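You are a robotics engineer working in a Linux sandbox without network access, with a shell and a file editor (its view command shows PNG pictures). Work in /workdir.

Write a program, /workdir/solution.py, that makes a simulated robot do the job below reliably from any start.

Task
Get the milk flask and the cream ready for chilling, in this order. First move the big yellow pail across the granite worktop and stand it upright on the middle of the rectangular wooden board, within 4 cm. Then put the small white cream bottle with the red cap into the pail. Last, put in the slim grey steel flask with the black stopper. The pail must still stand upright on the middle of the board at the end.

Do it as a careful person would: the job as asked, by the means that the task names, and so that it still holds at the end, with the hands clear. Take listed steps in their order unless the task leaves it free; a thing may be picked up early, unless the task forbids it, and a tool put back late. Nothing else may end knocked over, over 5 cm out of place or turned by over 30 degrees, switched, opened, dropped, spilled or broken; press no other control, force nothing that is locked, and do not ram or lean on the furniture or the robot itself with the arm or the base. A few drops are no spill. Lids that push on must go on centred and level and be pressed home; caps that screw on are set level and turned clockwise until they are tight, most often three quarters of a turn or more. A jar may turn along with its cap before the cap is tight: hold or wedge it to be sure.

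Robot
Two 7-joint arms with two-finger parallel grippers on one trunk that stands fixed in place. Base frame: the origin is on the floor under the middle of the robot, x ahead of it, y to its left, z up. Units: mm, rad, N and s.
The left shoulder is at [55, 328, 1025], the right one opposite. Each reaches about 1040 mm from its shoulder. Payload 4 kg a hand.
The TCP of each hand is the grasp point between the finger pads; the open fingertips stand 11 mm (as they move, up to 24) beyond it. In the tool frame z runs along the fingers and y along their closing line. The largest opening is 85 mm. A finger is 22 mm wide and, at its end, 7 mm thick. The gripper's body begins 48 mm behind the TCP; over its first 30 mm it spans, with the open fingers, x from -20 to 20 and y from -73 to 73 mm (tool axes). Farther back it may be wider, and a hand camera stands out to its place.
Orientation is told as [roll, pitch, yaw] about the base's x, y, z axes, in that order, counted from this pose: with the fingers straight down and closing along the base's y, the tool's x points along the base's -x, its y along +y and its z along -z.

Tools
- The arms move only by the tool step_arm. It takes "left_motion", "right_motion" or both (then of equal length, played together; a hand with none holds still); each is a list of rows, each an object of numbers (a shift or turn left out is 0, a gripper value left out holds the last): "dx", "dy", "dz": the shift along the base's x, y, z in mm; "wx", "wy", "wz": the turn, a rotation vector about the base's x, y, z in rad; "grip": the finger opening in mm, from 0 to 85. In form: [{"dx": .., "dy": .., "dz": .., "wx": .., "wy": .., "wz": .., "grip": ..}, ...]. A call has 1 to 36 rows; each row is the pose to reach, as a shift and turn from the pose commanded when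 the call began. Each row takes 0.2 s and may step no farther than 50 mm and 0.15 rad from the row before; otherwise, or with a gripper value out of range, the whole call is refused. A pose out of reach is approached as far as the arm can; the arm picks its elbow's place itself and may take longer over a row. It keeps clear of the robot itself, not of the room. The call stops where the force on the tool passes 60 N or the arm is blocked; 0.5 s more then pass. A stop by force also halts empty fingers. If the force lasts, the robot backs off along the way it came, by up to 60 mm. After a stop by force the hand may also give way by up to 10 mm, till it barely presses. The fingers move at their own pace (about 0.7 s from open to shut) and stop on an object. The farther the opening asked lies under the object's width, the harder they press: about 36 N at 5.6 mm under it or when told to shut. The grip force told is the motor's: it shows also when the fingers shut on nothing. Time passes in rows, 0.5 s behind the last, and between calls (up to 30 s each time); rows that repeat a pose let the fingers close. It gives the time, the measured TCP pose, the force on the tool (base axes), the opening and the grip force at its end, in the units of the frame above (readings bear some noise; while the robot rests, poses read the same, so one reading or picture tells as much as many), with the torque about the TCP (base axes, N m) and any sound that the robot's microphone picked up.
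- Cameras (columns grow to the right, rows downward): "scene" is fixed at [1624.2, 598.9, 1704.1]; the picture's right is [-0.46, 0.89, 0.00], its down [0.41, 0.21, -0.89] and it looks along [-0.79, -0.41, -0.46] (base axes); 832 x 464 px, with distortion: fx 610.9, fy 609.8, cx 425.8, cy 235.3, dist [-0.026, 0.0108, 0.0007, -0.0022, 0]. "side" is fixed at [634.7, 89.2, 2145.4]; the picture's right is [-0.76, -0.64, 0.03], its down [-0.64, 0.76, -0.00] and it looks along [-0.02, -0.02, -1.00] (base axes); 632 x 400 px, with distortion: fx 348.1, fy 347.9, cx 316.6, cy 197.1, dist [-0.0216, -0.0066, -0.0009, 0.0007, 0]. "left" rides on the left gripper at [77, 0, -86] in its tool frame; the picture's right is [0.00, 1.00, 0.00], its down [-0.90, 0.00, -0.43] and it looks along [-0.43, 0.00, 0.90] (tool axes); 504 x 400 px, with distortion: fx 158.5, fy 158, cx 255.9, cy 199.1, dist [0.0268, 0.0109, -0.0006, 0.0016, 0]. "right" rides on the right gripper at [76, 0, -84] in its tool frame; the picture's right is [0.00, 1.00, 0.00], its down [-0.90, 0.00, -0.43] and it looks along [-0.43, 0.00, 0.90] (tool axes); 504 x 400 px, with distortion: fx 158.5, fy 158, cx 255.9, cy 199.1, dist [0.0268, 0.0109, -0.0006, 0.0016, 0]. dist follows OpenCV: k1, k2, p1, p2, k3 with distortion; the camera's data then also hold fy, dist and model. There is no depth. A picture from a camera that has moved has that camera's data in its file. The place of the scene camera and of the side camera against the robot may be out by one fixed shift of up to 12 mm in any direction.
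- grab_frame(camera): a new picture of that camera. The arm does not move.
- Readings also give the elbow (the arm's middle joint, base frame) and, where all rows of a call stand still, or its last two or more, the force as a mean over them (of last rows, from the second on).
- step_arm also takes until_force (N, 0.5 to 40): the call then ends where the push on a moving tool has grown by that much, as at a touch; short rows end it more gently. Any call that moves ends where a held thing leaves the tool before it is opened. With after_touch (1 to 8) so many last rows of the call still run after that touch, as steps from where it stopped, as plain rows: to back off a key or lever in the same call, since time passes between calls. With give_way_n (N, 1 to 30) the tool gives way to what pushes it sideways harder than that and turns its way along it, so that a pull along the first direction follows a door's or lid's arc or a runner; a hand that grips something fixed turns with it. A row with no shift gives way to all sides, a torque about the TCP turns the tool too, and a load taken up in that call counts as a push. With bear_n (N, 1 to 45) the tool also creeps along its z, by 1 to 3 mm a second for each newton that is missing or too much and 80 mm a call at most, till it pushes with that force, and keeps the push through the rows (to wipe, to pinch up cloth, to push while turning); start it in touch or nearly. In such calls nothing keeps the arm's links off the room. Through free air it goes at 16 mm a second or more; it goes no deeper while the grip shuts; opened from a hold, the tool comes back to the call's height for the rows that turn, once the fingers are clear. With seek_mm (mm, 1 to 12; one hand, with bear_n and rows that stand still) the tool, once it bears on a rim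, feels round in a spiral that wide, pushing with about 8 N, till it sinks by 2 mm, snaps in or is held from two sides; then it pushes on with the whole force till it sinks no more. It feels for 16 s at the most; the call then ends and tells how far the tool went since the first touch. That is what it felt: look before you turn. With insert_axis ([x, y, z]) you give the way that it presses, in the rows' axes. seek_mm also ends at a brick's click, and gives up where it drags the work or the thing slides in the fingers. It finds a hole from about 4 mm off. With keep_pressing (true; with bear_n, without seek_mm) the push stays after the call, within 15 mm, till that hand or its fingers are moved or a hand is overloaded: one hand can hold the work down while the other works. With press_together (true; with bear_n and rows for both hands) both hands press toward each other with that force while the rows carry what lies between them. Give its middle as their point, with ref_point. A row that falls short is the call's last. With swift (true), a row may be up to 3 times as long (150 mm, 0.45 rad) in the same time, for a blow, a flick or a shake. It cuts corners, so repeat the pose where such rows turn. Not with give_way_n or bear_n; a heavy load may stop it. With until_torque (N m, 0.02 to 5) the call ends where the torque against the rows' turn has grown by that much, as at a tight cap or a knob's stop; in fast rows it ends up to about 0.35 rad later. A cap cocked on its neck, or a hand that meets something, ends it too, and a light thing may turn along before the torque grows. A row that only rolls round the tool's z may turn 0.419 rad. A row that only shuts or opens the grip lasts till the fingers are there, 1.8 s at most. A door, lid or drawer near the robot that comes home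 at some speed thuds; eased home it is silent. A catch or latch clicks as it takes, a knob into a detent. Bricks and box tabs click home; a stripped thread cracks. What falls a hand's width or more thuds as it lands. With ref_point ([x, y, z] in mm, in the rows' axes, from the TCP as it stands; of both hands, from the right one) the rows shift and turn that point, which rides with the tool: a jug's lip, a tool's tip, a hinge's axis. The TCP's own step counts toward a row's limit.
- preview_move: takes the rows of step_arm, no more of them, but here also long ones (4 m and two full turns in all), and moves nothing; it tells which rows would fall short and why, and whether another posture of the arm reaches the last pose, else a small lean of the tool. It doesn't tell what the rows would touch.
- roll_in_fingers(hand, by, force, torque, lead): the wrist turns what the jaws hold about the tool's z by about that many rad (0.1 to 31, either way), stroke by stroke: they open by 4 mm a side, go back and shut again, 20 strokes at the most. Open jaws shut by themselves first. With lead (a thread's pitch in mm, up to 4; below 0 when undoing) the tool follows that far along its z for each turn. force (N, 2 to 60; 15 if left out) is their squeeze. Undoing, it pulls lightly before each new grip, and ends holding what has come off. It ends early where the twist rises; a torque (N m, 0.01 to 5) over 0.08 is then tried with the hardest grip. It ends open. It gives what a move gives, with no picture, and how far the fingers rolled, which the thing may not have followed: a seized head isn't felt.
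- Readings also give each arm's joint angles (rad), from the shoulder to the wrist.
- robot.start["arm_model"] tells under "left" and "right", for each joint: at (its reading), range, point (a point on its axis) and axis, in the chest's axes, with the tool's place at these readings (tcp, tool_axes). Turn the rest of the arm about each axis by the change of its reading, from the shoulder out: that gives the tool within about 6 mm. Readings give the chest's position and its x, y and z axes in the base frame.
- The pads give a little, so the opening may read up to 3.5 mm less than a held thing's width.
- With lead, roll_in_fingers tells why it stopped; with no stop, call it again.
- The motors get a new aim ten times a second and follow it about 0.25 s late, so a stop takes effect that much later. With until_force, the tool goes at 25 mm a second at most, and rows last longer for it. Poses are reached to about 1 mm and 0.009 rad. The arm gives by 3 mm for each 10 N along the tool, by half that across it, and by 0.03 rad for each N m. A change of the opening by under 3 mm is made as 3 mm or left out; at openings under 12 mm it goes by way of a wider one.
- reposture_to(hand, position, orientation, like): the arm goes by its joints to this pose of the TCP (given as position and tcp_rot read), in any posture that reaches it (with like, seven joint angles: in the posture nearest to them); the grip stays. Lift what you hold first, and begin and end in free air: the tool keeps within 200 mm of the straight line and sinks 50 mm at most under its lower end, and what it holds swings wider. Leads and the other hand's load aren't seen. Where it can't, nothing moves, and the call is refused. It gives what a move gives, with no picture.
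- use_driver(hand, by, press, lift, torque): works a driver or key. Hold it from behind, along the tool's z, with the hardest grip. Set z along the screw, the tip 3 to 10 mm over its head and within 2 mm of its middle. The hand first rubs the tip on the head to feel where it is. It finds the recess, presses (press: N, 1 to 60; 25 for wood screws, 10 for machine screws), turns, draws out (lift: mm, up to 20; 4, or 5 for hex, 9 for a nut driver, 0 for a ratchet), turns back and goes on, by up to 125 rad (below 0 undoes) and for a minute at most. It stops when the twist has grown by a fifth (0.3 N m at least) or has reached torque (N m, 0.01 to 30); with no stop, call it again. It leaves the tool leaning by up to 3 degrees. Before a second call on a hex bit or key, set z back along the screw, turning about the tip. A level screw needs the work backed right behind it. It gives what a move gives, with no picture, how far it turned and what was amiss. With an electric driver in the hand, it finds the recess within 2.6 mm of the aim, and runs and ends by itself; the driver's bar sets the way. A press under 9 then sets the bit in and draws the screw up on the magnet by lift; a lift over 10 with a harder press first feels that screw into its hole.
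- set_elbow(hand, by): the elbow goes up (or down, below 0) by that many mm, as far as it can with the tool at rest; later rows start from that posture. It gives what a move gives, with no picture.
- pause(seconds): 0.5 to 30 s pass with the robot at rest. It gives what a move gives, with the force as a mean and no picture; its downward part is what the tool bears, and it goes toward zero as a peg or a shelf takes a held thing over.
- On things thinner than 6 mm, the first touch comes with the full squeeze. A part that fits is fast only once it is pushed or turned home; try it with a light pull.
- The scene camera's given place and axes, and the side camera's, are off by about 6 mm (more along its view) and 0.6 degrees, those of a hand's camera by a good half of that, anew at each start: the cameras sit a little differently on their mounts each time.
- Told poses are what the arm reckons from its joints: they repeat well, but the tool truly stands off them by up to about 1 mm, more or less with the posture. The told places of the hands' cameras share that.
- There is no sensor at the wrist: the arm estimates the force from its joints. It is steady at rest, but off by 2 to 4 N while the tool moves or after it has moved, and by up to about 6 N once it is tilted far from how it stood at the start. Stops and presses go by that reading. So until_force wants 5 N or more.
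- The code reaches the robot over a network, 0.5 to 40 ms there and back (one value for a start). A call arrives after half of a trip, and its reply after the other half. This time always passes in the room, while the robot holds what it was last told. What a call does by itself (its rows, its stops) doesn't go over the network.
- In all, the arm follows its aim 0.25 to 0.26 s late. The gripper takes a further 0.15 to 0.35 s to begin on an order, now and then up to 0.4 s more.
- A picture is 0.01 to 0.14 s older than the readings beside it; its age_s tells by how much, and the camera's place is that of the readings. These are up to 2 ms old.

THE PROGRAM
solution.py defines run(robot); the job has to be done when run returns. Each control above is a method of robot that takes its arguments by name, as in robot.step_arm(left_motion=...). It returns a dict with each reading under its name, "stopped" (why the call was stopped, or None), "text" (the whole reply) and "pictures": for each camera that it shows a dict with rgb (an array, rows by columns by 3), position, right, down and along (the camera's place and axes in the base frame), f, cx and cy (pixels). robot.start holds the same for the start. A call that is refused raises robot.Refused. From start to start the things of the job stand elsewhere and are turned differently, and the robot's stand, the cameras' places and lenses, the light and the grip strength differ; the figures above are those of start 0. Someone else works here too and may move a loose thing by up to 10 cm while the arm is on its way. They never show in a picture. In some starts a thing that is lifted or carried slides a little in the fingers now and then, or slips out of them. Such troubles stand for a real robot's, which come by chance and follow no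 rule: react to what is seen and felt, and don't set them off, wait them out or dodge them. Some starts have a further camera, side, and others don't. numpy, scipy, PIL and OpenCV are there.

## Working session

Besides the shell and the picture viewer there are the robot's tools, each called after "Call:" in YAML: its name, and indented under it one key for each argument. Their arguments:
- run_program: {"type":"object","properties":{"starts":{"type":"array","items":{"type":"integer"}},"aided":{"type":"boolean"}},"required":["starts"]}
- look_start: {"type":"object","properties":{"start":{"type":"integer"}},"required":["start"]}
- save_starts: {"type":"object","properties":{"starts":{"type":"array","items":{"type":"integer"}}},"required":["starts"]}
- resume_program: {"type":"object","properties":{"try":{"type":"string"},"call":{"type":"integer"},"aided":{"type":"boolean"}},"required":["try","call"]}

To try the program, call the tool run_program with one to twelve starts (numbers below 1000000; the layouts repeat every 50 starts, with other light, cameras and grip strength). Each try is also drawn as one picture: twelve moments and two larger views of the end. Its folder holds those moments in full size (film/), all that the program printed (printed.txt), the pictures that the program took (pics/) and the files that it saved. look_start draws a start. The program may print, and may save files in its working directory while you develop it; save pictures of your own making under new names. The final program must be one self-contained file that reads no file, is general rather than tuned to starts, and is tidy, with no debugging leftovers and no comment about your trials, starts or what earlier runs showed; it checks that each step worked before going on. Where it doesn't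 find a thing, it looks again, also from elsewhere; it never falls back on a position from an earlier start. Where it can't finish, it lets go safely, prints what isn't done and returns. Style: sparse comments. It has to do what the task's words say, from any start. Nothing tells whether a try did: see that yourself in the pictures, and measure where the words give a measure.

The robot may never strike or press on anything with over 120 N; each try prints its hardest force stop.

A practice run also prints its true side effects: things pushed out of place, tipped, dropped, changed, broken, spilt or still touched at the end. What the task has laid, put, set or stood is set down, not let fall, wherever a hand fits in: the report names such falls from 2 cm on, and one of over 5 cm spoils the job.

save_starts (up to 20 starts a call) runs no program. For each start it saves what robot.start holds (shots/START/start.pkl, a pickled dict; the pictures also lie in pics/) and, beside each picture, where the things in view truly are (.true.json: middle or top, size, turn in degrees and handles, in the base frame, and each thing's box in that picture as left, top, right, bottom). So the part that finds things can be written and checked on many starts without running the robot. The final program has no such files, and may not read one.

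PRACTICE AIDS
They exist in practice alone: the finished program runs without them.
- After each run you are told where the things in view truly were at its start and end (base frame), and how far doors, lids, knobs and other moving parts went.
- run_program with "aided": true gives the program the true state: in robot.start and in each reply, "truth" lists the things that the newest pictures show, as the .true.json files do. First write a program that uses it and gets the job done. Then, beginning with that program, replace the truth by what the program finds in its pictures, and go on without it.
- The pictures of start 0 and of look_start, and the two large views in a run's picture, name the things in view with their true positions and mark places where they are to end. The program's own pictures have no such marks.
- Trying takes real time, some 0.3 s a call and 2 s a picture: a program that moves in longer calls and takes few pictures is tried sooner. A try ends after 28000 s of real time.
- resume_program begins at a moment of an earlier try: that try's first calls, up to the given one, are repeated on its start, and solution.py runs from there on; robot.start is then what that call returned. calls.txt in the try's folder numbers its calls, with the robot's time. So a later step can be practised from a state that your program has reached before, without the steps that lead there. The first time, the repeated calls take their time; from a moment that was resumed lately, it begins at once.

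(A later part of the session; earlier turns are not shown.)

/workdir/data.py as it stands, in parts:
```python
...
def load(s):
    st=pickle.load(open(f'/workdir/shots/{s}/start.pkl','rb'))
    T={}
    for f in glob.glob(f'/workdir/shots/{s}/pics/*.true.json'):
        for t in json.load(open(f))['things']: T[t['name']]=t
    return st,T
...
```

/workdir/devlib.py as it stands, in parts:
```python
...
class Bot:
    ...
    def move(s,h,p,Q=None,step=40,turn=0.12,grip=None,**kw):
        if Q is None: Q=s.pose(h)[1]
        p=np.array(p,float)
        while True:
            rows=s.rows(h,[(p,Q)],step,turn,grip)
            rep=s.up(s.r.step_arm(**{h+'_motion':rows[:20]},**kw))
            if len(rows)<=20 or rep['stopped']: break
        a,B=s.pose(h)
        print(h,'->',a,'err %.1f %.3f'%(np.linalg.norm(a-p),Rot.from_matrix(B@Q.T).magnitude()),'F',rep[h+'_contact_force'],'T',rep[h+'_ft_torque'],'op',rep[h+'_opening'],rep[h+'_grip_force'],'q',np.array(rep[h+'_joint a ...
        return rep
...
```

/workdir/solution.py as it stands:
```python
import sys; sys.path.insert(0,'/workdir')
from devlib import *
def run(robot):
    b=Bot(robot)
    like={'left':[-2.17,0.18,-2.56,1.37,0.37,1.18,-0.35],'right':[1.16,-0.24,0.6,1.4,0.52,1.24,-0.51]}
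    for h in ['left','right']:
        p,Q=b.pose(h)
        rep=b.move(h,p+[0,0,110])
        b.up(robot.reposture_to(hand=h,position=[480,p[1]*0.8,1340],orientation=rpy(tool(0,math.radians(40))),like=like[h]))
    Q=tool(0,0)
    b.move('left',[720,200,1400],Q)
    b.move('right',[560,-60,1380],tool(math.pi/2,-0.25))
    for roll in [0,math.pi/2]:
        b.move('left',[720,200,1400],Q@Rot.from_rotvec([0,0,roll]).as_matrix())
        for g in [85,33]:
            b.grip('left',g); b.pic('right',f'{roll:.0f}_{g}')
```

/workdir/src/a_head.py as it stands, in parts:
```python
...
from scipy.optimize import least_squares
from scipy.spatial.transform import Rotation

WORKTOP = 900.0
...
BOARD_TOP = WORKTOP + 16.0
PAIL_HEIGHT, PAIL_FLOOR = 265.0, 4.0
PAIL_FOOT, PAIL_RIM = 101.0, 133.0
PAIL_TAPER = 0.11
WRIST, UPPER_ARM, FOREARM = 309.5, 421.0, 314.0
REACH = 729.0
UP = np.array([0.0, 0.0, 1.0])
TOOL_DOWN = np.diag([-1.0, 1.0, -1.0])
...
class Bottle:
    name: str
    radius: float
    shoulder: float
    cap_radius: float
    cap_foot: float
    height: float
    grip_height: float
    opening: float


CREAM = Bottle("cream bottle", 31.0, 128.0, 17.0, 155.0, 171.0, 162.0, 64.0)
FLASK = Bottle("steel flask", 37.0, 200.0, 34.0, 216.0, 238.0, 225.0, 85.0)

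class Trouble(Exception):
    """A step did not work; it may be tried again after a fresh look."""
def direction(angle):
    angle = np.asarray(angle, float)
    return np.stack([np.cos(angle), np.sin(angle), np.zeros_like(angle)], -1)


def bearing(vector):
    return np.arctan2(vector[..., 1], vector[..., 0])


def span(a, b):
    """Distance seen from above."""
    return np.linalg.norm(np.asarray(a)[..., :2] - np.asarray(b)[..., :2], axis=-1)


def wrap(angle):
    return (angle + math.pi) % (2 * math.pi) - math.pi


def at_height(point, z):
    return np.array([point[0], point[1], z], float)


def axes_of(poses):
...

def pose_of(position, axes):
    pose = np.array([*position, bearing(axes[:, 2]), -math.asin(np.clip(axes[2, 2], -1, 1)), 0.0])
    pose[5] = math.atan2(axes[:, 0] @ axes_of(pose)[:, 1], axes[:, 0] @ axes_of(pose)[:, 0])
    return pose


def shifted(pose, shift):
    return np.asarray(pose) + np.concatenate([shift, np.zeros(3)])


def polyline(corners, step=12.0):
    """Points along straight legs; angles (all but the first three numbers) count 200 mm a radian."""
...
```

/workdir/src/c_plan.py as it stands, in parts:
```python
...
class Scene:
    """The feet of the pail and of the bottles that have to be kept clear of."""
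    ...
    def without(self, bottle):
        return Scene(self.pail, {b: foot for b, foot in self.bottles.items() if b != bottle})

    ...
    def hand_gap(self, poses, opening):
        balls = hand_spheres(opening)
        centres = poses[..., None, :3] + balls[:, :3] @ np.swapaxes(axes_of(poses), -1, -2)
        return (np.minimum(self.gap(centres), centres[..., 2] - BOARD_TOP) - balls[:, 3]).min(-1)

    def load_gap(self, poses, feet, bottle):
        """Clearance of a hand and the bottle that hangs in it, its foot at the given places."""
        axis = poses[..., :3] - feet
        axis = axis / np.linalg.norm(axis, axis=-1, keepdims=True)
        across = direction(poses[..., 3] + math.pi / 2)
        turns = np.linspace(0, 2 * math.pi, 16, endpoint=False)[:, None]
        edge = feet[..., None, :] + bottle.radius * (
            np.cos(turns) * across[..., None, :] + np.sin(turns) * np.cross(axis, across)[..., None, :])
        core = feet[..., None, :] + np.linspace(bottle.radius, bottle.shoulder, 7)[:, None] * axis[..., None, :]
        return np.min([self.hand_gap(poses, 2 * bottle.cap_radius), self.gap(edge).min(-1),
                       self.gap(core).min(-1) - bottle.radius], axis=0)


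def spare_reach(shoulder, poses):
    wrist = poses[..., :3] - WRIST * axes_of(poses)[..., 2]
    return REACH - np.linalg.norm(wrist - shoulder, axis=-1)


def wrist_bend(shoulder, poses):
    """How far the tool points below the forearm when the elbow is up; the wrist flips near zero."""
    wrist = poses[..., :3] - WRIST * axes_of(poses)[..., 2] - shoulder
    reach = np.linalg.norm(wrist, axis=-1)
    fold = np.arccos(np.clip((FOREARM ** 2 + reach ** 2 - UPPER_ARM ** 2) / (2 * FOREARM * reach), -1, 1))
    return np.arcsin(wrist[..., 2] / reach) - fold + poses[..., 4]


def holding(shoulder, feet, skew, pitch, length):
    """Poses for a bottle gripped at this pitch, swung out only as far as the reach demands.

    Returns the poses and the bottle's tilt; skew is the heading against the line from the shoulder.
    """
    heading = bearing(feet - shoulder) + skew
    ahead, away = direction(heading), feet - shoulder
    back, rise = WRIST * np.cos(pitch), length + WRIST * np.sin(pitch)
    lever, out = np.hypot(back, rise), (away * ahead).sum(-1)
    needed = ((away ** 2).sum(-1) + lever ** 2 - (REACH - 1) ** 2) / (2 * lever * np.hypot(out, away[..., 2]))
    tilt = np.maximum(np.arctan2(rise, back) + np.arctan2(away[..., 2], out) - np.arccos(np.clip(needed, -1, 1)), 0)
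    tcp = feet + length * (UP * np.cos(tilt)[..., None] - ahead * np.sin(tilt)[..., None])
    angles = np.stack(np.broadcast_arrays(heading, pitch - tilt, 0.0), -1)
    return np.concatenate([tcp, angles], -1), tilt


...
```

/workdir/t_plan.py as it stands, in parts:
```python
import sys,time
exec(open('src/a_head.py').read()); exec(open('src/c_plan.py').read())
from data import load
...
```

```bash
cd /workdir; python3 - <<'E'
s=open('src/a_head.py').read()
s=s.replace('''    grip_height: float
    opening: float
''','''    grip_height: float
    grip_lead: float  # how far beyond the TCP the cap is held
    opening: float
''').replace('171.0, 162.0, 64.0)','171.0, 164.0, 10.0, 64.0)').replace('238.0, 225.0, 85.0)','238.0, 226.0, 2.0, 85.0)')
open('src/a_head.py','w').write(s)
s=open('src/c_plan.py').read()
s=s.replace('''        axis = poses[..., :3] - feet
''','''        axis = poses[..., :3] + bottle.grip_lead * axes_of(poses)[..., 2] - feet
''')
a=s.index('def holding'); 
s=s[:a]+'''def holding(shoulder, bottle, feet, skew, pitch):
    """Poses for a bottle gripped at this pitch, swung out only as far as the reach demands.

    Returns the poses and the bottle's tilt; skew is the heading against the line from the shoulder.
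    """
    away = feet - shoulder
    heading = bearing(away) + skew
    ahead = direction(heading)
    back = (WRIST + bottle.grip_lead) * np.cos(pitch)
    rise = (WRIST + bottle.grip_lead) * np.sin(pitch) + bottle.grip_height
    lever, out = np.hypot(back, rise), (away * ahead).sum(-1)
    cosine = ((away ** 2).sum(-1) + lever ** 2 - REACH ** 2) / (2 * lever * np.hypot(out, away[..., 2]))
    tilt = np.arctan2(rise, back) + np.arctan2(away[..., 2], out) - np.arccos(np.clip(cosine, -1, 1))
    tilt = np.maximum(tilt, 0)
    cap = feet + bottle.grip_height * (UP * np.cos(tilt)[..., None] - ahead * np.sin(tilt)[..., None])
    poses = np.concatenate([cap, np.stack(np.broadcast_arrays(heading, pitch - tilt, 0.0), -1)], -1)
    poses[..., :3] -= bottle.grip_lead * axes_of(poses)[..., 2]
    return poses, tilt


def within_reach(shoulder, poses):
    """The poses with the hand levelled as far as it takes to reach them."""
    poses = np.array(poses, float)
    for _ in range(100):
        poses[..., 4] -= 0.01 * (spare_reach(shoulder, poses) < -0.5)
    return poses


def backed_off(poses, distance):
    """The poses drawn back from a grip, a little steeper than along the fingers."""
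    slope = poses[..., 4, None] + 0.2
    way = UP * np.sin(slope) - direction(poses[..., 3]) * np.cos(slope)
    return poses + distance * np.concatenate([way, np.zeros_like(way)], -1)


# ---------------------------------------------------------------- planning

PITCHES = np.radians(np.arange(15.0, 60.0, 2.0))
SPOTS = np.concatenate([radius * direction(np.radians(np.arange(0, 360, 12))) for radius in (30, 42, 49, 55)])
SAFE_GAP = 8.0


def grip_options(shoulder, bottle, foot, scene):
    """For each pitch the best skew at which to grip or stand a bottle here, and the room that it leaves."""
    skews = np.radians(np.arange(-48, 49, 6))
    poses, _ = holding(shoulder, bottle, foot, skews[None], PITCHES[:, None])
    _, tilt = holding(shoulder, bottle, foot + 6 * direction(bearing(foot - shoulder)), skews[None], PITCHES[:, None])
    scene = scene.without(bottle)
    gap = np.min([scene.hand_gap(backed_off(poses, back), bottle.opening) for back in (0, 25, 50, 80, 120, 160)], 0)
    score = np.where(tilt > 0, -99, np.minimum(gap, 25))
    comfort = 8 * np.abs(skews) + 25 * np.clip(0.25 - wrist_bend(shoulder, poses), 0, 0.4)
    best = (score - comfort).argmax(1)
    rows = np.arange(len(PITCHES))
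    return skews[best], np.minimum(score, np.maximum(score - comfort, SAFE_GAP))[rows, best]


def stow_options(shoulder, bottle, scene, drop):
    """For each pitch and spot in the pail the best skew at which to let a bottle go, and the room that it leaves."""
    skews = np.radians([-12, -6, 0, 6, 12])
    scene = scene.without(bottle)
    feet = (scene.pail + SPOTS + UP * (PAIL_FLOOR + drop))[None, :, None]
    gaps = [scene.gap(feet + UP * 20) - bottle.radius]
    for height in (0, 30, 70):
        poses, tilt = holding(shoulder, bottle, feet + UP * height, skews, PITCHES[:, None, None])
        gaps.append(scene.hand_gap(poses, 2 * bottle.cap_radius + 14) - 1000 * tilt * (height == 0))
    gap = np.min(np.broadcast_arrays(*gaps), 0) - 4 * np.abs(skews)
    return skews[gap.argmax(-1)], gap.max(-1)


@dataclass
class Carry:
    """One move of a bottle: which arm grips it how, and where it is let go."""
    arm: "Arm"
    pitch: float
    grip_skew: float
    goal: np.ndarray
    goal_skew: float
    room: float
    drop: float = 0.0


def stow_table(arms, bottle, scene, foot=None):
    """The best Carry into each spot of the pail, with its merit; with a foot given, only from there."""
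    table = [(-math.inf, None)] * len(SPOTS)
    for arm in arms:
        if span(arm.shoulder, scene.pail) > REACH + WRIST - 60:
            continue
        grip_skews, grip_room = np.zeros(len(PITCHES)), np.full(len(PITCHES), 99.0)
        if foot is not None:
            grip_skews, grip_room = grip_options(arm.shoulder, bottle, foot, scene)
        for drop in (0, 8, 16, 24, 32, 40):
            skews, room = stow_options(arm.shoulder, bottle, scene, drop)
            room = np.minimum(room, np.where(grip_room < SAFE_GAP, -99, grip_room + 6)[:, None])
            merit = np.minimum(room, 18) - 3 * np.maximum(SAFE_GAP - room, 0) - 0.8 * drop
            merit -= 6 * np.abs(PITCHES - 0.7)[:, None]
            for i, k in enumerate(merit.argmax(0)):
                if merit[k, i] > table[i][0]:
                    goal = scene.pail + SPOTS[i] + UP * (PAIL_FLOOR + drop)
                    table[i] = merit[k, i], Carry(arm, PITCHES[k], grip_skews[k], goal, skews[k, i], room[k, i], drop)
            if room.max() > 18:
                break
    return table


def best_stow(table, bottle, follower=None):
    """The best entry of a stow table that leaves a spot for the bottle that follows, given with its own table."""
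    merit = np.array([entry[0] for entry in table])
    if follower:
        other, others = follower
        apart = span(SPOTS[:, None], SPOTS[None]) - bottle.radius - other.radius - 2
        left_over = np.minimum(apart - 3 * np.maximum(SAFE_GAP - apart, 0), [entry[0] for entry in others]).max(1)
        merit = np.minimum(merit, left_over) + 0.1 * (merit + left_over)
    return merit.max(), table[merit.argmax()][1]


def carry_route(carry, bottle, start, scene):
    """Poses that take a bottle from just over its place to just over its goal, and the room that they leave."""
    shoulder, goal, scene = carry.arm.shoulder, carry.goal, scene.without(bottle)
    inward = -direction(bearing(goal - shoulder))
    end = goal + UP * 15
    if span(goal, scene.pail) < PAIL_FOOT:
        high = scene.pail[2] + PAIL_HEIGHT + 30
        toward = direction(bearing(scene.pail - start)) * max(span(start, scene.pail) - 230, 0)
        home = direction(bearing(shoulder - start))
        routes = [[start, at_height(start + part * toward + pull * home, high), at_height(goal + short * inward, high),
                   at_height(goal + short * inward / 2, high - 110), end]
                  for part, pull, short in itertools.product((1, 0.5, 0), (0, 60, 120), (0, 25, 50, 75))]
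    else:
        across = np.cross(UP, direction(bearing(goal - start)))
        middle = at_height((start + goal) / 2, start[2])
        routes = [[start, middle + swerve * across, at_height(goal, start[2]), end]
                  for swerve in (0, 50, -50, 100, -100, 160, -160)]
        high = WORKTOP + FLASK.height + 30
        routes.append([start, at_height(start, high), at_height(goal, high), end])
    best = None
    for corners in routes:
        feet = polyline(corners, 10)
        done = np.concatenate([[0], np.cumsum(span(feet[1:], feet[:-1]))])
        skews = np.interp(done, [0, max(done[-1] - 120, 1)], [carry.grip_skew, carry.goal_skew])
        poses, tilt = holding(shoulder, bottle, feet, skews, carry.pitch)
        gaps = scene.load_gap(poses, feet, bottle)
        room = gaps.min()
        merit = min(room, 20) + 0.3 * np.minimum(gaps, 30).mean() - 30 * tilt.max() - 0.1 * len(feet)
        if best is None or merit > best[0]:
            best = merit, poses, room
    return best[1:]


def relay_carry(arms, bottle, foot, spots, now, later, stow):
    """A Carry to the handiest free spot from which the stowing arm can take the bottle at its pitch."""
    taker, wanted = stow.arm, np.abs(PITCHES - stow.pitch).argmin()
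    limit = math.sqrt(REACH ** 2 - (WORKTOP + bottle.grip_height + WRIST * math.sin(stow.pitch) - taker.shoulder[2]) ** 2)
    spots = spots[span(spots, taker.shoulder) < limit + WRIST * math.cos(stow.pitch) - 30]
    for scene in (now, later):
        spots = spots[scene.without(bottle).gap(spots + UP * bottle.height) > bottle.radius + 55]
        spots = spots[span(spots, scene.pail) > PAIL_RIM + bottle.radius + 55]
    grips = {arm: grip_options(arm.shoulder, bottle, foot, now) for arm in arms}
    for spot in spots[np.argsort(span(spots, foot))][:60]:
        if grip_options(taker.shoulder, bottle, spot, later)[1][wanted] < SAFE_GAP + 6:
            continue
        options = []
        for arm, (grip_skews, grip_room) in grips.items():
            skews, room = grip_options(arm.shoulder, bottle, spot, now)
            room = np.minimum(room, grip_room)
            k = (room - 6 * np.abs(PITCHES - 0.7)).argmax()
            options.append(Carry(arm, PITCHES[k], grip_skews[k], spot, skews[k], room[k]))
        carry = max(options, key=lambda option: option.room)
        if carry.room >= SAFE_GAP and carry_route(carry, bottle, foot + UP * LIFT, now)[1] >= SAFE_GAP:
            return carry
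    return None


LIFT = 50.0
PAIL_LIFT = 48.0
RIM_GRIPS = ((50, 17, 0.19), (45, 12, 0.22), (40, 8, 0.28), (35, 4, 0.31))  # pitch, depth, sag of the hanging pail


def rim_pose(foot, azimuth, sense, grip, hanging=False):
    """The pose that pinches the rim. A hanging pail sags in the pads, so then the hand leans to keep it level."""
    pitch, depth, sag = math.radians(grip[0]), grip[1], grip[2]
    out = direction(azimuth)
    along = sense * np.cross(UP, out)
    lean = PAIL_TAPER + sag * hanging
    wall = out * math.sin(lean) + UP * math.cos(lean)
    x, z = along * math.sin(pitch) + wall * math.cos(pitch), along * math.cos(pitch) - wall * math.sin(pitch)
    position = foot + out * (PAIL_RIM - depth * PAIL_TAPER) + UP * (PAIL_HEIGHT - depth)
    return pose_of(position, np.column_stack([x, np.cross(z, x), z]))


@dataclass
class Haul:
    """One move of the pail: where on the rim it is gripped, and where that point of the rim ends."""
    arm: "Arm"
    grip: tuple
    sense: int
    azimuth: float
    goal_azimuth: float


def plan_haul(arms, foot, handle, goal, bottles):
    """Grip the rim between the bail's lugs and the spout, as steeply as the reach allows."""
    def comfort(arm, place, azimuth, sense, grip):
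        poses = np.array([rim_pose(place, azimuth, sense, grip),
                          rim_pose(at_height(place, WORKTOP + PAIL_LIFT), azimuth, sense, grip, True)])
        poses = np.concatenate([poses, [shifted(poses[0], UP * 25)]])
        skew = np.abs(wrap(poses[0, 3] - bearing(place - arm.shoulder)))
        spare = spare_reach(arm.shoulder, poses).min()
        room = Scene(np.array([1e4, 0, 0]), bottles).hand_gap(poses, 50).min()
        if spare < 6 or room < 15 or skew > 1.4:
            return -math.inf
        return -skew - max(30 - spare, 0) / 30 - 3 * max(0.25 - wrist_bend(arm.shoulder, poses).min(), 0)

    options = []
    for arm, grip, sense in itertools.product(arms, RIM_GRIPS, (1, -1)):
        starts = [(comfort(arm, foot, a, sense, grip) - 2 * abs(abs(a - handle) - 2.2), a)
                  for side in (1, -1) for a in handle + side * np.radians([112, 120, 130, 140, 150])]
        merit, azimuth = max(starts)
        if merit > -math.inf:
            ends = [(comfort(arm, goal, azimuth + turn, sense, grip) - 0.5 * abs(turn), azimuth + turn)
                    for turn in np.radians(np.arange(-100, 101, 10))]
            goal_merit, goal_azimuth = max(ends)
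            options.append((merit + goal_merit + 0.05 * grip[0], Haul(arm, grip, sense, azimuth, goal_azimuth)))
    merit, haul = max(options, key=lambda option: option[0], default=(-math.inf, None))
    if merit == -math.inf:
        raise Trouble("no grip on the pail's rim is within reach")
    return haul
'''
open('src/c_plan.py','w').write(s)
E
cat > src/d_arm.py <<'E'
# ---------------------------------------------------------------- the arms

class Arm:
    def __init__(self, robot, name, readings):
        self.robot, self.name, self.readings = robot, name, readings
        self.model = robot.start["arm_model"][name]
        self.shoulder = at_height(self.model["point"][0], self.model["point"][1][2]) + robot.start["chest position"]
        self.post = None

    def reading(self, key):
        return np.array(self.readings[f"{self.name}_{key}"], float)

    @property
    def axes(self):
        return Rotation.from_euler("xyz", self.reading("tcp_rot")).as_matrix() @ TOOL_DOWN

    @property
    def pose(self):
        return pose_of(self.reading("position"), self.axes)

    @property
    def opening(self):
        return float(self.reading("opening"))

    def send(self, rows, **options):
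        reply = self.robot.step_arm(**{f"{self.name}_motion": rows}, **options)
        self.readings.update(reply)
        return reply["stopped"]

    def grip(self, opening):
        self.send([{"grip": float(opening)}] * 2)

    def follow(self, poses, speed=35.0, **options):
        """Runs along dense poses at this many mm a row, easing in and out; returns why it stopped, if it did."""
        places = np.vstack([self.reading("position"), poses[:, :3]])
        turns = Rotation.from_matrix(np.concatenate([[self.axes], axes_of(poses)]))
        steps = np.maximum(np.linalg.norm(np.diff(places, axis=0), axis=1),
                           300 * (turns[1:] * turns[:-1].inv()).magnitude())
        marks = np.concatenate([[0], np.cumsum(steps + 1e-6)])
        count = math.ceil(marks[-1] / speed) + 2
        pace = np.minimum(np.minimum(np.arange(1, count + 1), np.arange(count, 0, -1)) / 3, 1)
        times = np.minimum(np.cumsum(pace) / pace.sum() * marks[-1], marks[-1])
        targets = np.column_stack([np.interp(times, marks, column) for column in places.T])
        attitudes = Slerp(marks, turns)(times)
        for chunk in np.array_split(np.arange(count), math.ceil(count / 36)):
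            shifts = targets[chunk] - self.reading("position")
            swings = (attitudes[chunk] * Rotation.from_matrix(self.axes).inv()).as_rotvec()
            if np.linalg.norm(shifts[0]) > 48 or np.linalg.norm(swings[0]) > 0.14:
                return "it fell behind its path"
            rows = [dict(zip(("dx", "dy", "dz", "wx", "wy", "wz"), map(float, row))) for row in np.hstack([shifts, swings])]
            stopped = self.send(rows, **options)
            if stopped:
                return stopped
        return None

    def off(self, pose):
        turn = Rotation.from_matrix(self.axes @ axes_of(pose).T).magnitude()
        return max(np.linalg.norm(self.reading("position") - pose[:3]), 150 * turn)

    def travel(self, poses, speed=35.0, tolerance=12.0):
        stopped = self.follow(poses, speed)
        if stopped or self.off(poses[-1]) > tolerance:
            raise Trouble(f"the {self.name} hand did not get there ({stopped or 'out of reach'})")

    def go(self, *corners, speed=35.0, tolerance=12.0):
        self.travel(within_reach(self.shoulder, polyline([self.pose, *corners])), speed, tolerance)

    def unfold(self, heading):
        """Rises from the start, spins the camera to the front the way that the last joint allows, and looks out."""
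        self.post = np.array([*at_height(self.shoulder + 420 * direction(heading), WORKTOP + 430), heading, 0.75, 0.0])
        start = np.array([*self.reading("position"), bearing(self.axes[:, 0]), math.pi / 2, 0.0])
        raised = np.array([*at_height(start, WORKTOP + PAIL_HEIGHT + 70), *start[3:]])
        self.travel(polyline([start, raised]))
        joint, way = self.reading("joint angles")[6], np.sign(self.model["axis"][6][2])
        spin = min((wrap(heading - start[3]) + k * 2 * math.pi for k in (-1, 0, 1)), key=lambda s: abs(joint + way * s))
        spun = [raised + [0, 0, 0, spin * part, 0, 0] for part in (0, 0.25, 0.5, 0.75, 1)]
        self.travel(polyline([*spun, self.post]), 40)

    def fly(self, pose, scene):
        """Goes to a pose with the hand empty, over the top of things where the straight way is not clear."""
        here = self.pose
        high = scene.pail[2] + PAIL_HEIGHT + 70
        above = [np.array([*at_height(p, max(p[2], high)), *p[3:]]) for p in (here, pose)]
        path = within_reach(self.shoulder, polyline([here, pose]))
        if span(here, pose) > 120 or scene.hand_gap(path, self.opening).min() < 15:
            path = within_reach(self.shoulder, polyline([here, *above, pose]))
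        self.travel(path, 40)
E
sed -i 's/import Rotation$/import Rotation, Slerp/' src/a_head.py
cat > src/e_job.py <<'E'
# ---------------------------------------------------------------- the job

class Job:
    def __init__(self, robot):
        self.robot = robot
        self.readings = dict(robot.start)
        self.arms = [Arm(robot, name, self.readings) for name in ("left", "right")]
        self.eyes = Eyes(robot, self.arms, self.readings)
        self.board = self.pail = self.handle = None
        self.feet = {}

    @property
    def scene(self):
        return Scene(self.pail, dict(self.feet))

    def in_pail(self, bottle):
        return bottle in self.feet and span(self.feet[bottle], self.pail) < PAIL_FOOT

    def pail_placed(self):
        return span(self.pail, self.board) < 33

    def pail_goal(self):
        """The board's middle, or a little short of it where the arm could not reach into the pail there."""
        shoulder = min((arm.shoulder for arm in self.arms), key=lambda s: span(s, self.board))
        short = np.clip(span(shoulder, self.board) - 832, 0, 27)
        return at_height(self.board, BOARD_TOP) - short * direction(bearing(self.board - shoulder))

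    def park(self, arm):
        if arm.off(arm.post) > 20:
            arm.fly(arm.post, self.scene)

    def survey(self):
        views = self.eyes.look_around()
        self.pail, self.handle = self.eyes.find_pail(views, self.pail)
        self.board = self.eyes.find_board(views, self.board, self.pail)
        for bottle in (CREAM, FLASK):
            self.feet[bottle] = self.eyes.find_bottle(bottle, views, self.pail)
        return views

    def set_down(self, arm, pose, opening):
        stopped = arm.follow(polyline([arm.pose, shifted(pose, -3 * UP)], 3), 3, until_force=10)
        log('set down', stopped, arm.pose[:3] - pose[:3], arm.reading('contact_force'))
        arm.grip(opening)

    def move_pail(self):
        goal = self.pail_goal()
        haul = plan_haul(self.arms, self.pail, self.handle, goal, self.feet)
        arm, foot = haul.arm, self.pail
        log('haul', arm.name, haul.grip, haul.sense, np.degrees([haul.azimuth, haul.goal_azimuth, self.handle]), goal)
        arm.grip(50)
        for height in (110, 55, 0):
            pose = rim_pose(foot, haul.azimuth, haul.sense, haul.grip)
            pose = shifted(pose, height * (UP + PAIL_TAPER * direction(haul.azimuth)))
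            arm.fly(pose, self.scene) if height > 100 else arm.go(pose, speed=14)
            self.pail = self.eyes.track_pail(arm, foot)
            if span(self.pail, foot) > 12:
                raise Trouble("the pail has moved")
            foot = self.pail
        arm.grip(0)
        self.eyes.note(arm, 'pail shut')
        if not 3 < arm.opening < 16:
            raise Trouble("the fingers missed the pail's rim")
        hanging = [rim_pose(at_height(place, z), azimuth, haul.sense, haul.grip, True) for place, azimuth, z in (
            (foot, haul.azimuth, foot[2] + 14), (foot, haul.azimuth, WORKTOP + PAIL_LIFT))]
        arm.travel(polyline([arm.pose, *hanging]), 10)
        self.eyes.note(arm, 'pail lifted')
        way = np.linspace([*foot[:2], haul.azimuth], [*goal[:2], haul.goal_azimuth], 20)
        arm.travel(within_reach(arm.shoulder, [
            rim_pose(at_height(step, WORKTOP + PAIL_LIFT), step[2], haul.sense, haul.grip, True) for step in way]), 18)
        self.eyes.note(arm, 'pail over')
        down = rim_pose(goal, haul.goal_azimuth, haul.sense, haul.grip)
        arm.go(rim_pose(goal + 12 * UP, haul.goal_azimuth, haul.sense, haul.grip, True), shifted(down, 2 * UP), speed=8)
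        self.eyes.note(arm, 'pail down')
        arm.grip(44)
        self.pail = goal
        arm.go(shifted(down, 25 * UP), backed_off(shifted(down, 25 * UP), 70), speed=15)
        self.eyes.note(arm, 'pail left')
        self.park(arm)

    def pick(self, bottle, carry):
        arm, foot = carry.arm, self.feet[bottle]
        arm.grip(bottle.opening)
        for back in (150, 90, 45, 0):
            pose = backed_off(holding(arm.shoulder, bottle, foot, carry.grip_skew, carry.pitch)[0], back)
            arm.fly(pose, self.scene) if back > 100 else arm.go(pose, speed=15)
            self.feet[bottle] = self.eyes.track_bottle(arm, bottle, foot)
            if span(self.feet[bottle], foot) > 15:
                raise Trouble(f"the {bottle.name} has moved")
            foot = self.feet[bottle]
        arm.grip(0)
        self.eyes.note(arm, bottle.name + ' shut')
        if abs(arm.opening - 2 * bottle.cap_radius + 1) > 6:
            raise Trouble(f"the fingers missed the {bottle.name}")
        feet = polyline([foot, foot + UP * LIFT], 5)
        arm.travel(holding(arm.shoulder, bottle, feet, carry.grip_skew, carry.pitch)[0], 12)
        self.eyes.note(arm, bottle.name + ' lifted')

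    def carry(self, bottle, carry):
        arm = carry.arm
        log('carry', bottle.name, arm.name, 'pitch %.0f skews %.0f %.0f' % tuple(np.degrees([carry.pitch, carry.grip_skew, carry.goal_skew])), carry.goal, 'room %.0f drop %d' % (carry.room, carry.drop))
        self.pick(bottle, carry)
        poses, room = carry_route(carry, bottle, self.feet[bottle] + UP * LIFT, self.scene)
        log('route room %.0f tilt %.0f' % (room, np.degrees(carry.pitch - poses[:, 4].min())))
        top = len(poses) - 1 - np.argmax(poses[::-1, 2] > poses[:, 2].max() - 8)
        arm.travel(poses[:top + 1], 22)
        self.eyes.note(arm, bottle.name + ' over')
        arm.travel(poses[top:], 14)
        self.eyes.note(arm, bottle.name + ' low')
        pose = holding(arm.shoulder, bottle, carry.goal, carry.goal_skew, carry.pitch)[0]
        self.set_down(arm, pose, min(2 * bottle.cap_radius + 18, 85))
        self.feet[bottle] = carry.goal - UP * carry.drop
        self.eyes.note(arm, bottle.name + ' opened')
        arm.go(backed_off(arm.pose, 150), speed=18)
        self.eyes.note(arm, bottle.name + ' left')
        self.park(arm)

    def plan_bottle(self, bottle, scene):
        """The Carry straight into the pail if it is good enough, else None, and the best one from a better place."""
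        follower = (FLASK, stow_table(self.arms, FLASK, scene.without(CREAM))) if bottle == CREAM else None
        ideal, stow = best_stow(stow_table(self.arms, bottle, scene), bottle, follower)
        merit, direct = best_stow(stow_table(self.arms, bottle, scene, self.feet[bottle]), bottle, follower)
        log('plan', bottle.name, 'ideal %.1f direct %.1f' % (ideal, merit))
        return direct if merit >= min(ideal - 3, 11) else None, stow

    def relay(self, bottle, views, later, stow):
        carry = relay_carry(self.arms, bottle, self.feet[bottle], self.eyes.free_spots(views), self.scene, later, stow)
        if carry is None:
            raise Trouble(f"there is no way to bring the {bottle.name} within reach")
        self.carry(bottle, carry)

    def next_step(self):
        """Looks, and does the first thing that is still to do; true once all is done."""
        views = self.survey()
        if not self.pail_placed():
            later = Scene(self.pail_goal(), dict(self.feet))
            for bottle in (CREAM, FLASK):
                room = max(grip_options(arm.shoulder, bottle, self.feet[bottle], later)[1].max() for arm in self.arms)
                if room < 15 and span(self.feet[bottle], later.pail) < 280:
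                    self.relay(bottle, views, later, self.plan_bottle(bottle, later)[1])
                    return False
            self.move_pail()
            return False
        for bottle in (CREAM, FLASK):
            if not self.in_pail(bottle):
                direct, stow = self.plan_bottle(bottle, self.scene)
                self.carry(bottle, direct) if direct else self.relay(bottle, views, self.scene, stow)
                return False
        return True

    def recover(self):
        for arm in self.arms:
            if arm.off(arm.post) > 20:
                self.eyes.note(arm, 'trouble')
                arm.grip(min(arm.opening + 30, 85))
                arm.go(backed_off(arm.pose, 90), speed=15, tolerance=50)
                self.park(arm)

    def run(self):
        pail, _ = self.eyes.find_pail(self.eyes.fixed_views(), None)
        for arm, outward in zip(self.arms, (0.0, 0.0)):
            arm.unfold(np.clip(bearing(pail - arm.shoulder) - 0.9 * (arm.name == 'right'), -0.1, 0.7))
        for _ in range(10):
            try:
                if self.next_step():
                    print("Done.")
                    return
            except Trouble as trouble:
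                print("Trouble:", trouble)
                self.recover()


def run(robot):
    Job(robot).run()
E
cat > src/b_stub.py <<'E'
import pickle
np.set_printoptions(suppress=True, precision=1, linewidth=200)
def log(*a): print(*a)
class Eyes:
    def __init__(s, robot, arms, readings):
        s.robot, s.arms, s.r, s.T, s.n = robot, arms, readings, {}, 0
        s.take(robot.start); s.T0=dict(s.T)
    def take(s, rep):
        for t in rep['truth']: s.T[t['name']] = t
    def grab(s, cams, tag):
        pics = {}
        for c in cams:
            rep = s.robot.grab_frame(camera=c); s.take(rep); pics[c] = rep['pictures'][c]
        s.n += 1
        pickle.dump(dict(tag=tag, pictures=pics, readings={k: v for k, v in s.r.items() if k not in ('pictures', 'truth', 'text')}, truth=dict(s.T)), open(f'd{s.n:03d}.pkl', 'wb'))
    def fixed_views(s): return None
    def look_around(s):
        s.grab(['scene', 'side', 'left', 'right'], 'survey')
        log('SURVEY', *[(n[:6], s.T[n]['centre'], s.T[n]['tilt']) for n in ('bucket', 'wooden board', 'cream bottle', 'steel flask')])
    def foot(s, n): return at_height(s.T[n]['centre'], max(s.T[n]['foot_top_z'][0], 900))
    def find_pail(s, views, near): return s.foot('bucket'), math.radians(s.T['bucket']['yaw'] - 90)
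    def find_board(s, views, near, pail): return at_height(s.T['wooden board']['centre'], BOARD_TOP)
    def find_bottle(s, b, views, pail): return s.foot(b.name)
    def track_pail(s, arm, near): s.grab([arm.name], 'track pail'); return s.foot('bucket')
    def track_bottle(s, arm, b, near): s.grab([arm.name], 'track ' + b.name); return s.foot(b.name)
    def note(s, arm, tag):
        s.grab([arm.name], tag)
        n = 'cream bottle' if 'cream' in tag else 'steel flask' if 'flask' in tag else 'bucket'
        t = s.T[n]; top = s.T[{'cream bottle': 'lid', 'steel flask': 'steel flask stopper', 'bucket': 'bucket'}[n]]
        log('   ', tag, 't', s.r['t'], t['centre'], 'tilt', t['tilt'], t['foot_top_z'][0], 'in tool', (np.array(top['centre']) - arm.reading('position')) @ arm.axes, 'op', arm.opening, 'F', arm.reading('contact_force'), 'q', arm.reading('joint angles'))
    def free_spots(s, views):
        k = s.T0['oven temperature knob'] if 'oven temperature knob' in s.T0 else s.T['oven temperature knob']
        v = np.array(k['axis']); u = np.array([-v[1], v[0], 0]); o = at_height(k['pivot'], WORKTOP)
        a, b = np.meshgrid(np.arange(385, 470, 20), np.arange(-5, 330, 20))
        return o + a.reshape(-1, 1) * u + b.reshape(-1, 1) * v
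E
cat > build.sh <<'E'
#!/bin/bash
cd /workdir/src; python3 - "$@" <<'P'
import sys
open('../solution.py','w').write('\n\n'.join(open(f+'.py').read() for f in sys.argv[1:]))
P
E
chmod +x build.sh; ./build.sh a_head c_plan b_stub d_arm e_job
python3 - <<'E'
from data import *
o=[]
for s in range(50):
    st,T=load(s)
    if 'oven temperature knob' not in T: continue
    k=T['oven temperature knob']; v=np.array(k['axis']); u=np.array([-v[1],v[0],0])
    for n in ['cream bottle','steel flask']:
        d=np.array(T[n]['centre'])-k['pivot']; o.append((int(d@u),int(d@v)))
print(len(o),sorted(o))
E
```

```text
98 [(278, 44), (282, 115), (282, 216), (283, 207), (288, 43), (288, 198), (293, 25), (294, 13), (294, 260), (295, 107), (298, 23), (298, 330), (299, 11), (299, 288), (300, 82), (300, 264), (304, 19), (304, 295), (304, 358), (305, 0), (305, 322), (310, 97), (311, 346), (312, 380), (313, 248), (314, 21), (314, 131), (314, 348), (315, 32), (315, 71), (315, 79), (316, 237), (316, 259), (316, 280), (318, 282), (319, 230), (320, 298), (321, 7), (321, 125), (324, 13), (326, 32), (326, 101), (326, 225), (329, 222), (330, 0), (336, 229), (336, 231), (337, 331), (338, 34), (340, 259), (342, 183), (343, -18), (343, 119), (344, 39), (344, 397), (345, 7), (351, 130), (351, 206), (354, 7), (354, 112), (358, 181), (359, 185), (363, -15), (367, 112), (370, 31), (370, 57), (374, -15), (374, 12), (374, 158), (377, 41), (379, 11), (380, 202), (391, 119), (392, 120), (395, 199), (397, 5), (397, 47), (399, -17), (401, 99), (404, 86), (405, 202), (409, 169), (411, 105), (415, 156), (416, 144), (418, 39), (419, 123), (430, 27), (434, 48), (446, -20), (462, 4), (484, 60), (490, 51), (590, 30), (593, 22), (671, 52), (683, 34), (688, 44)]
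```

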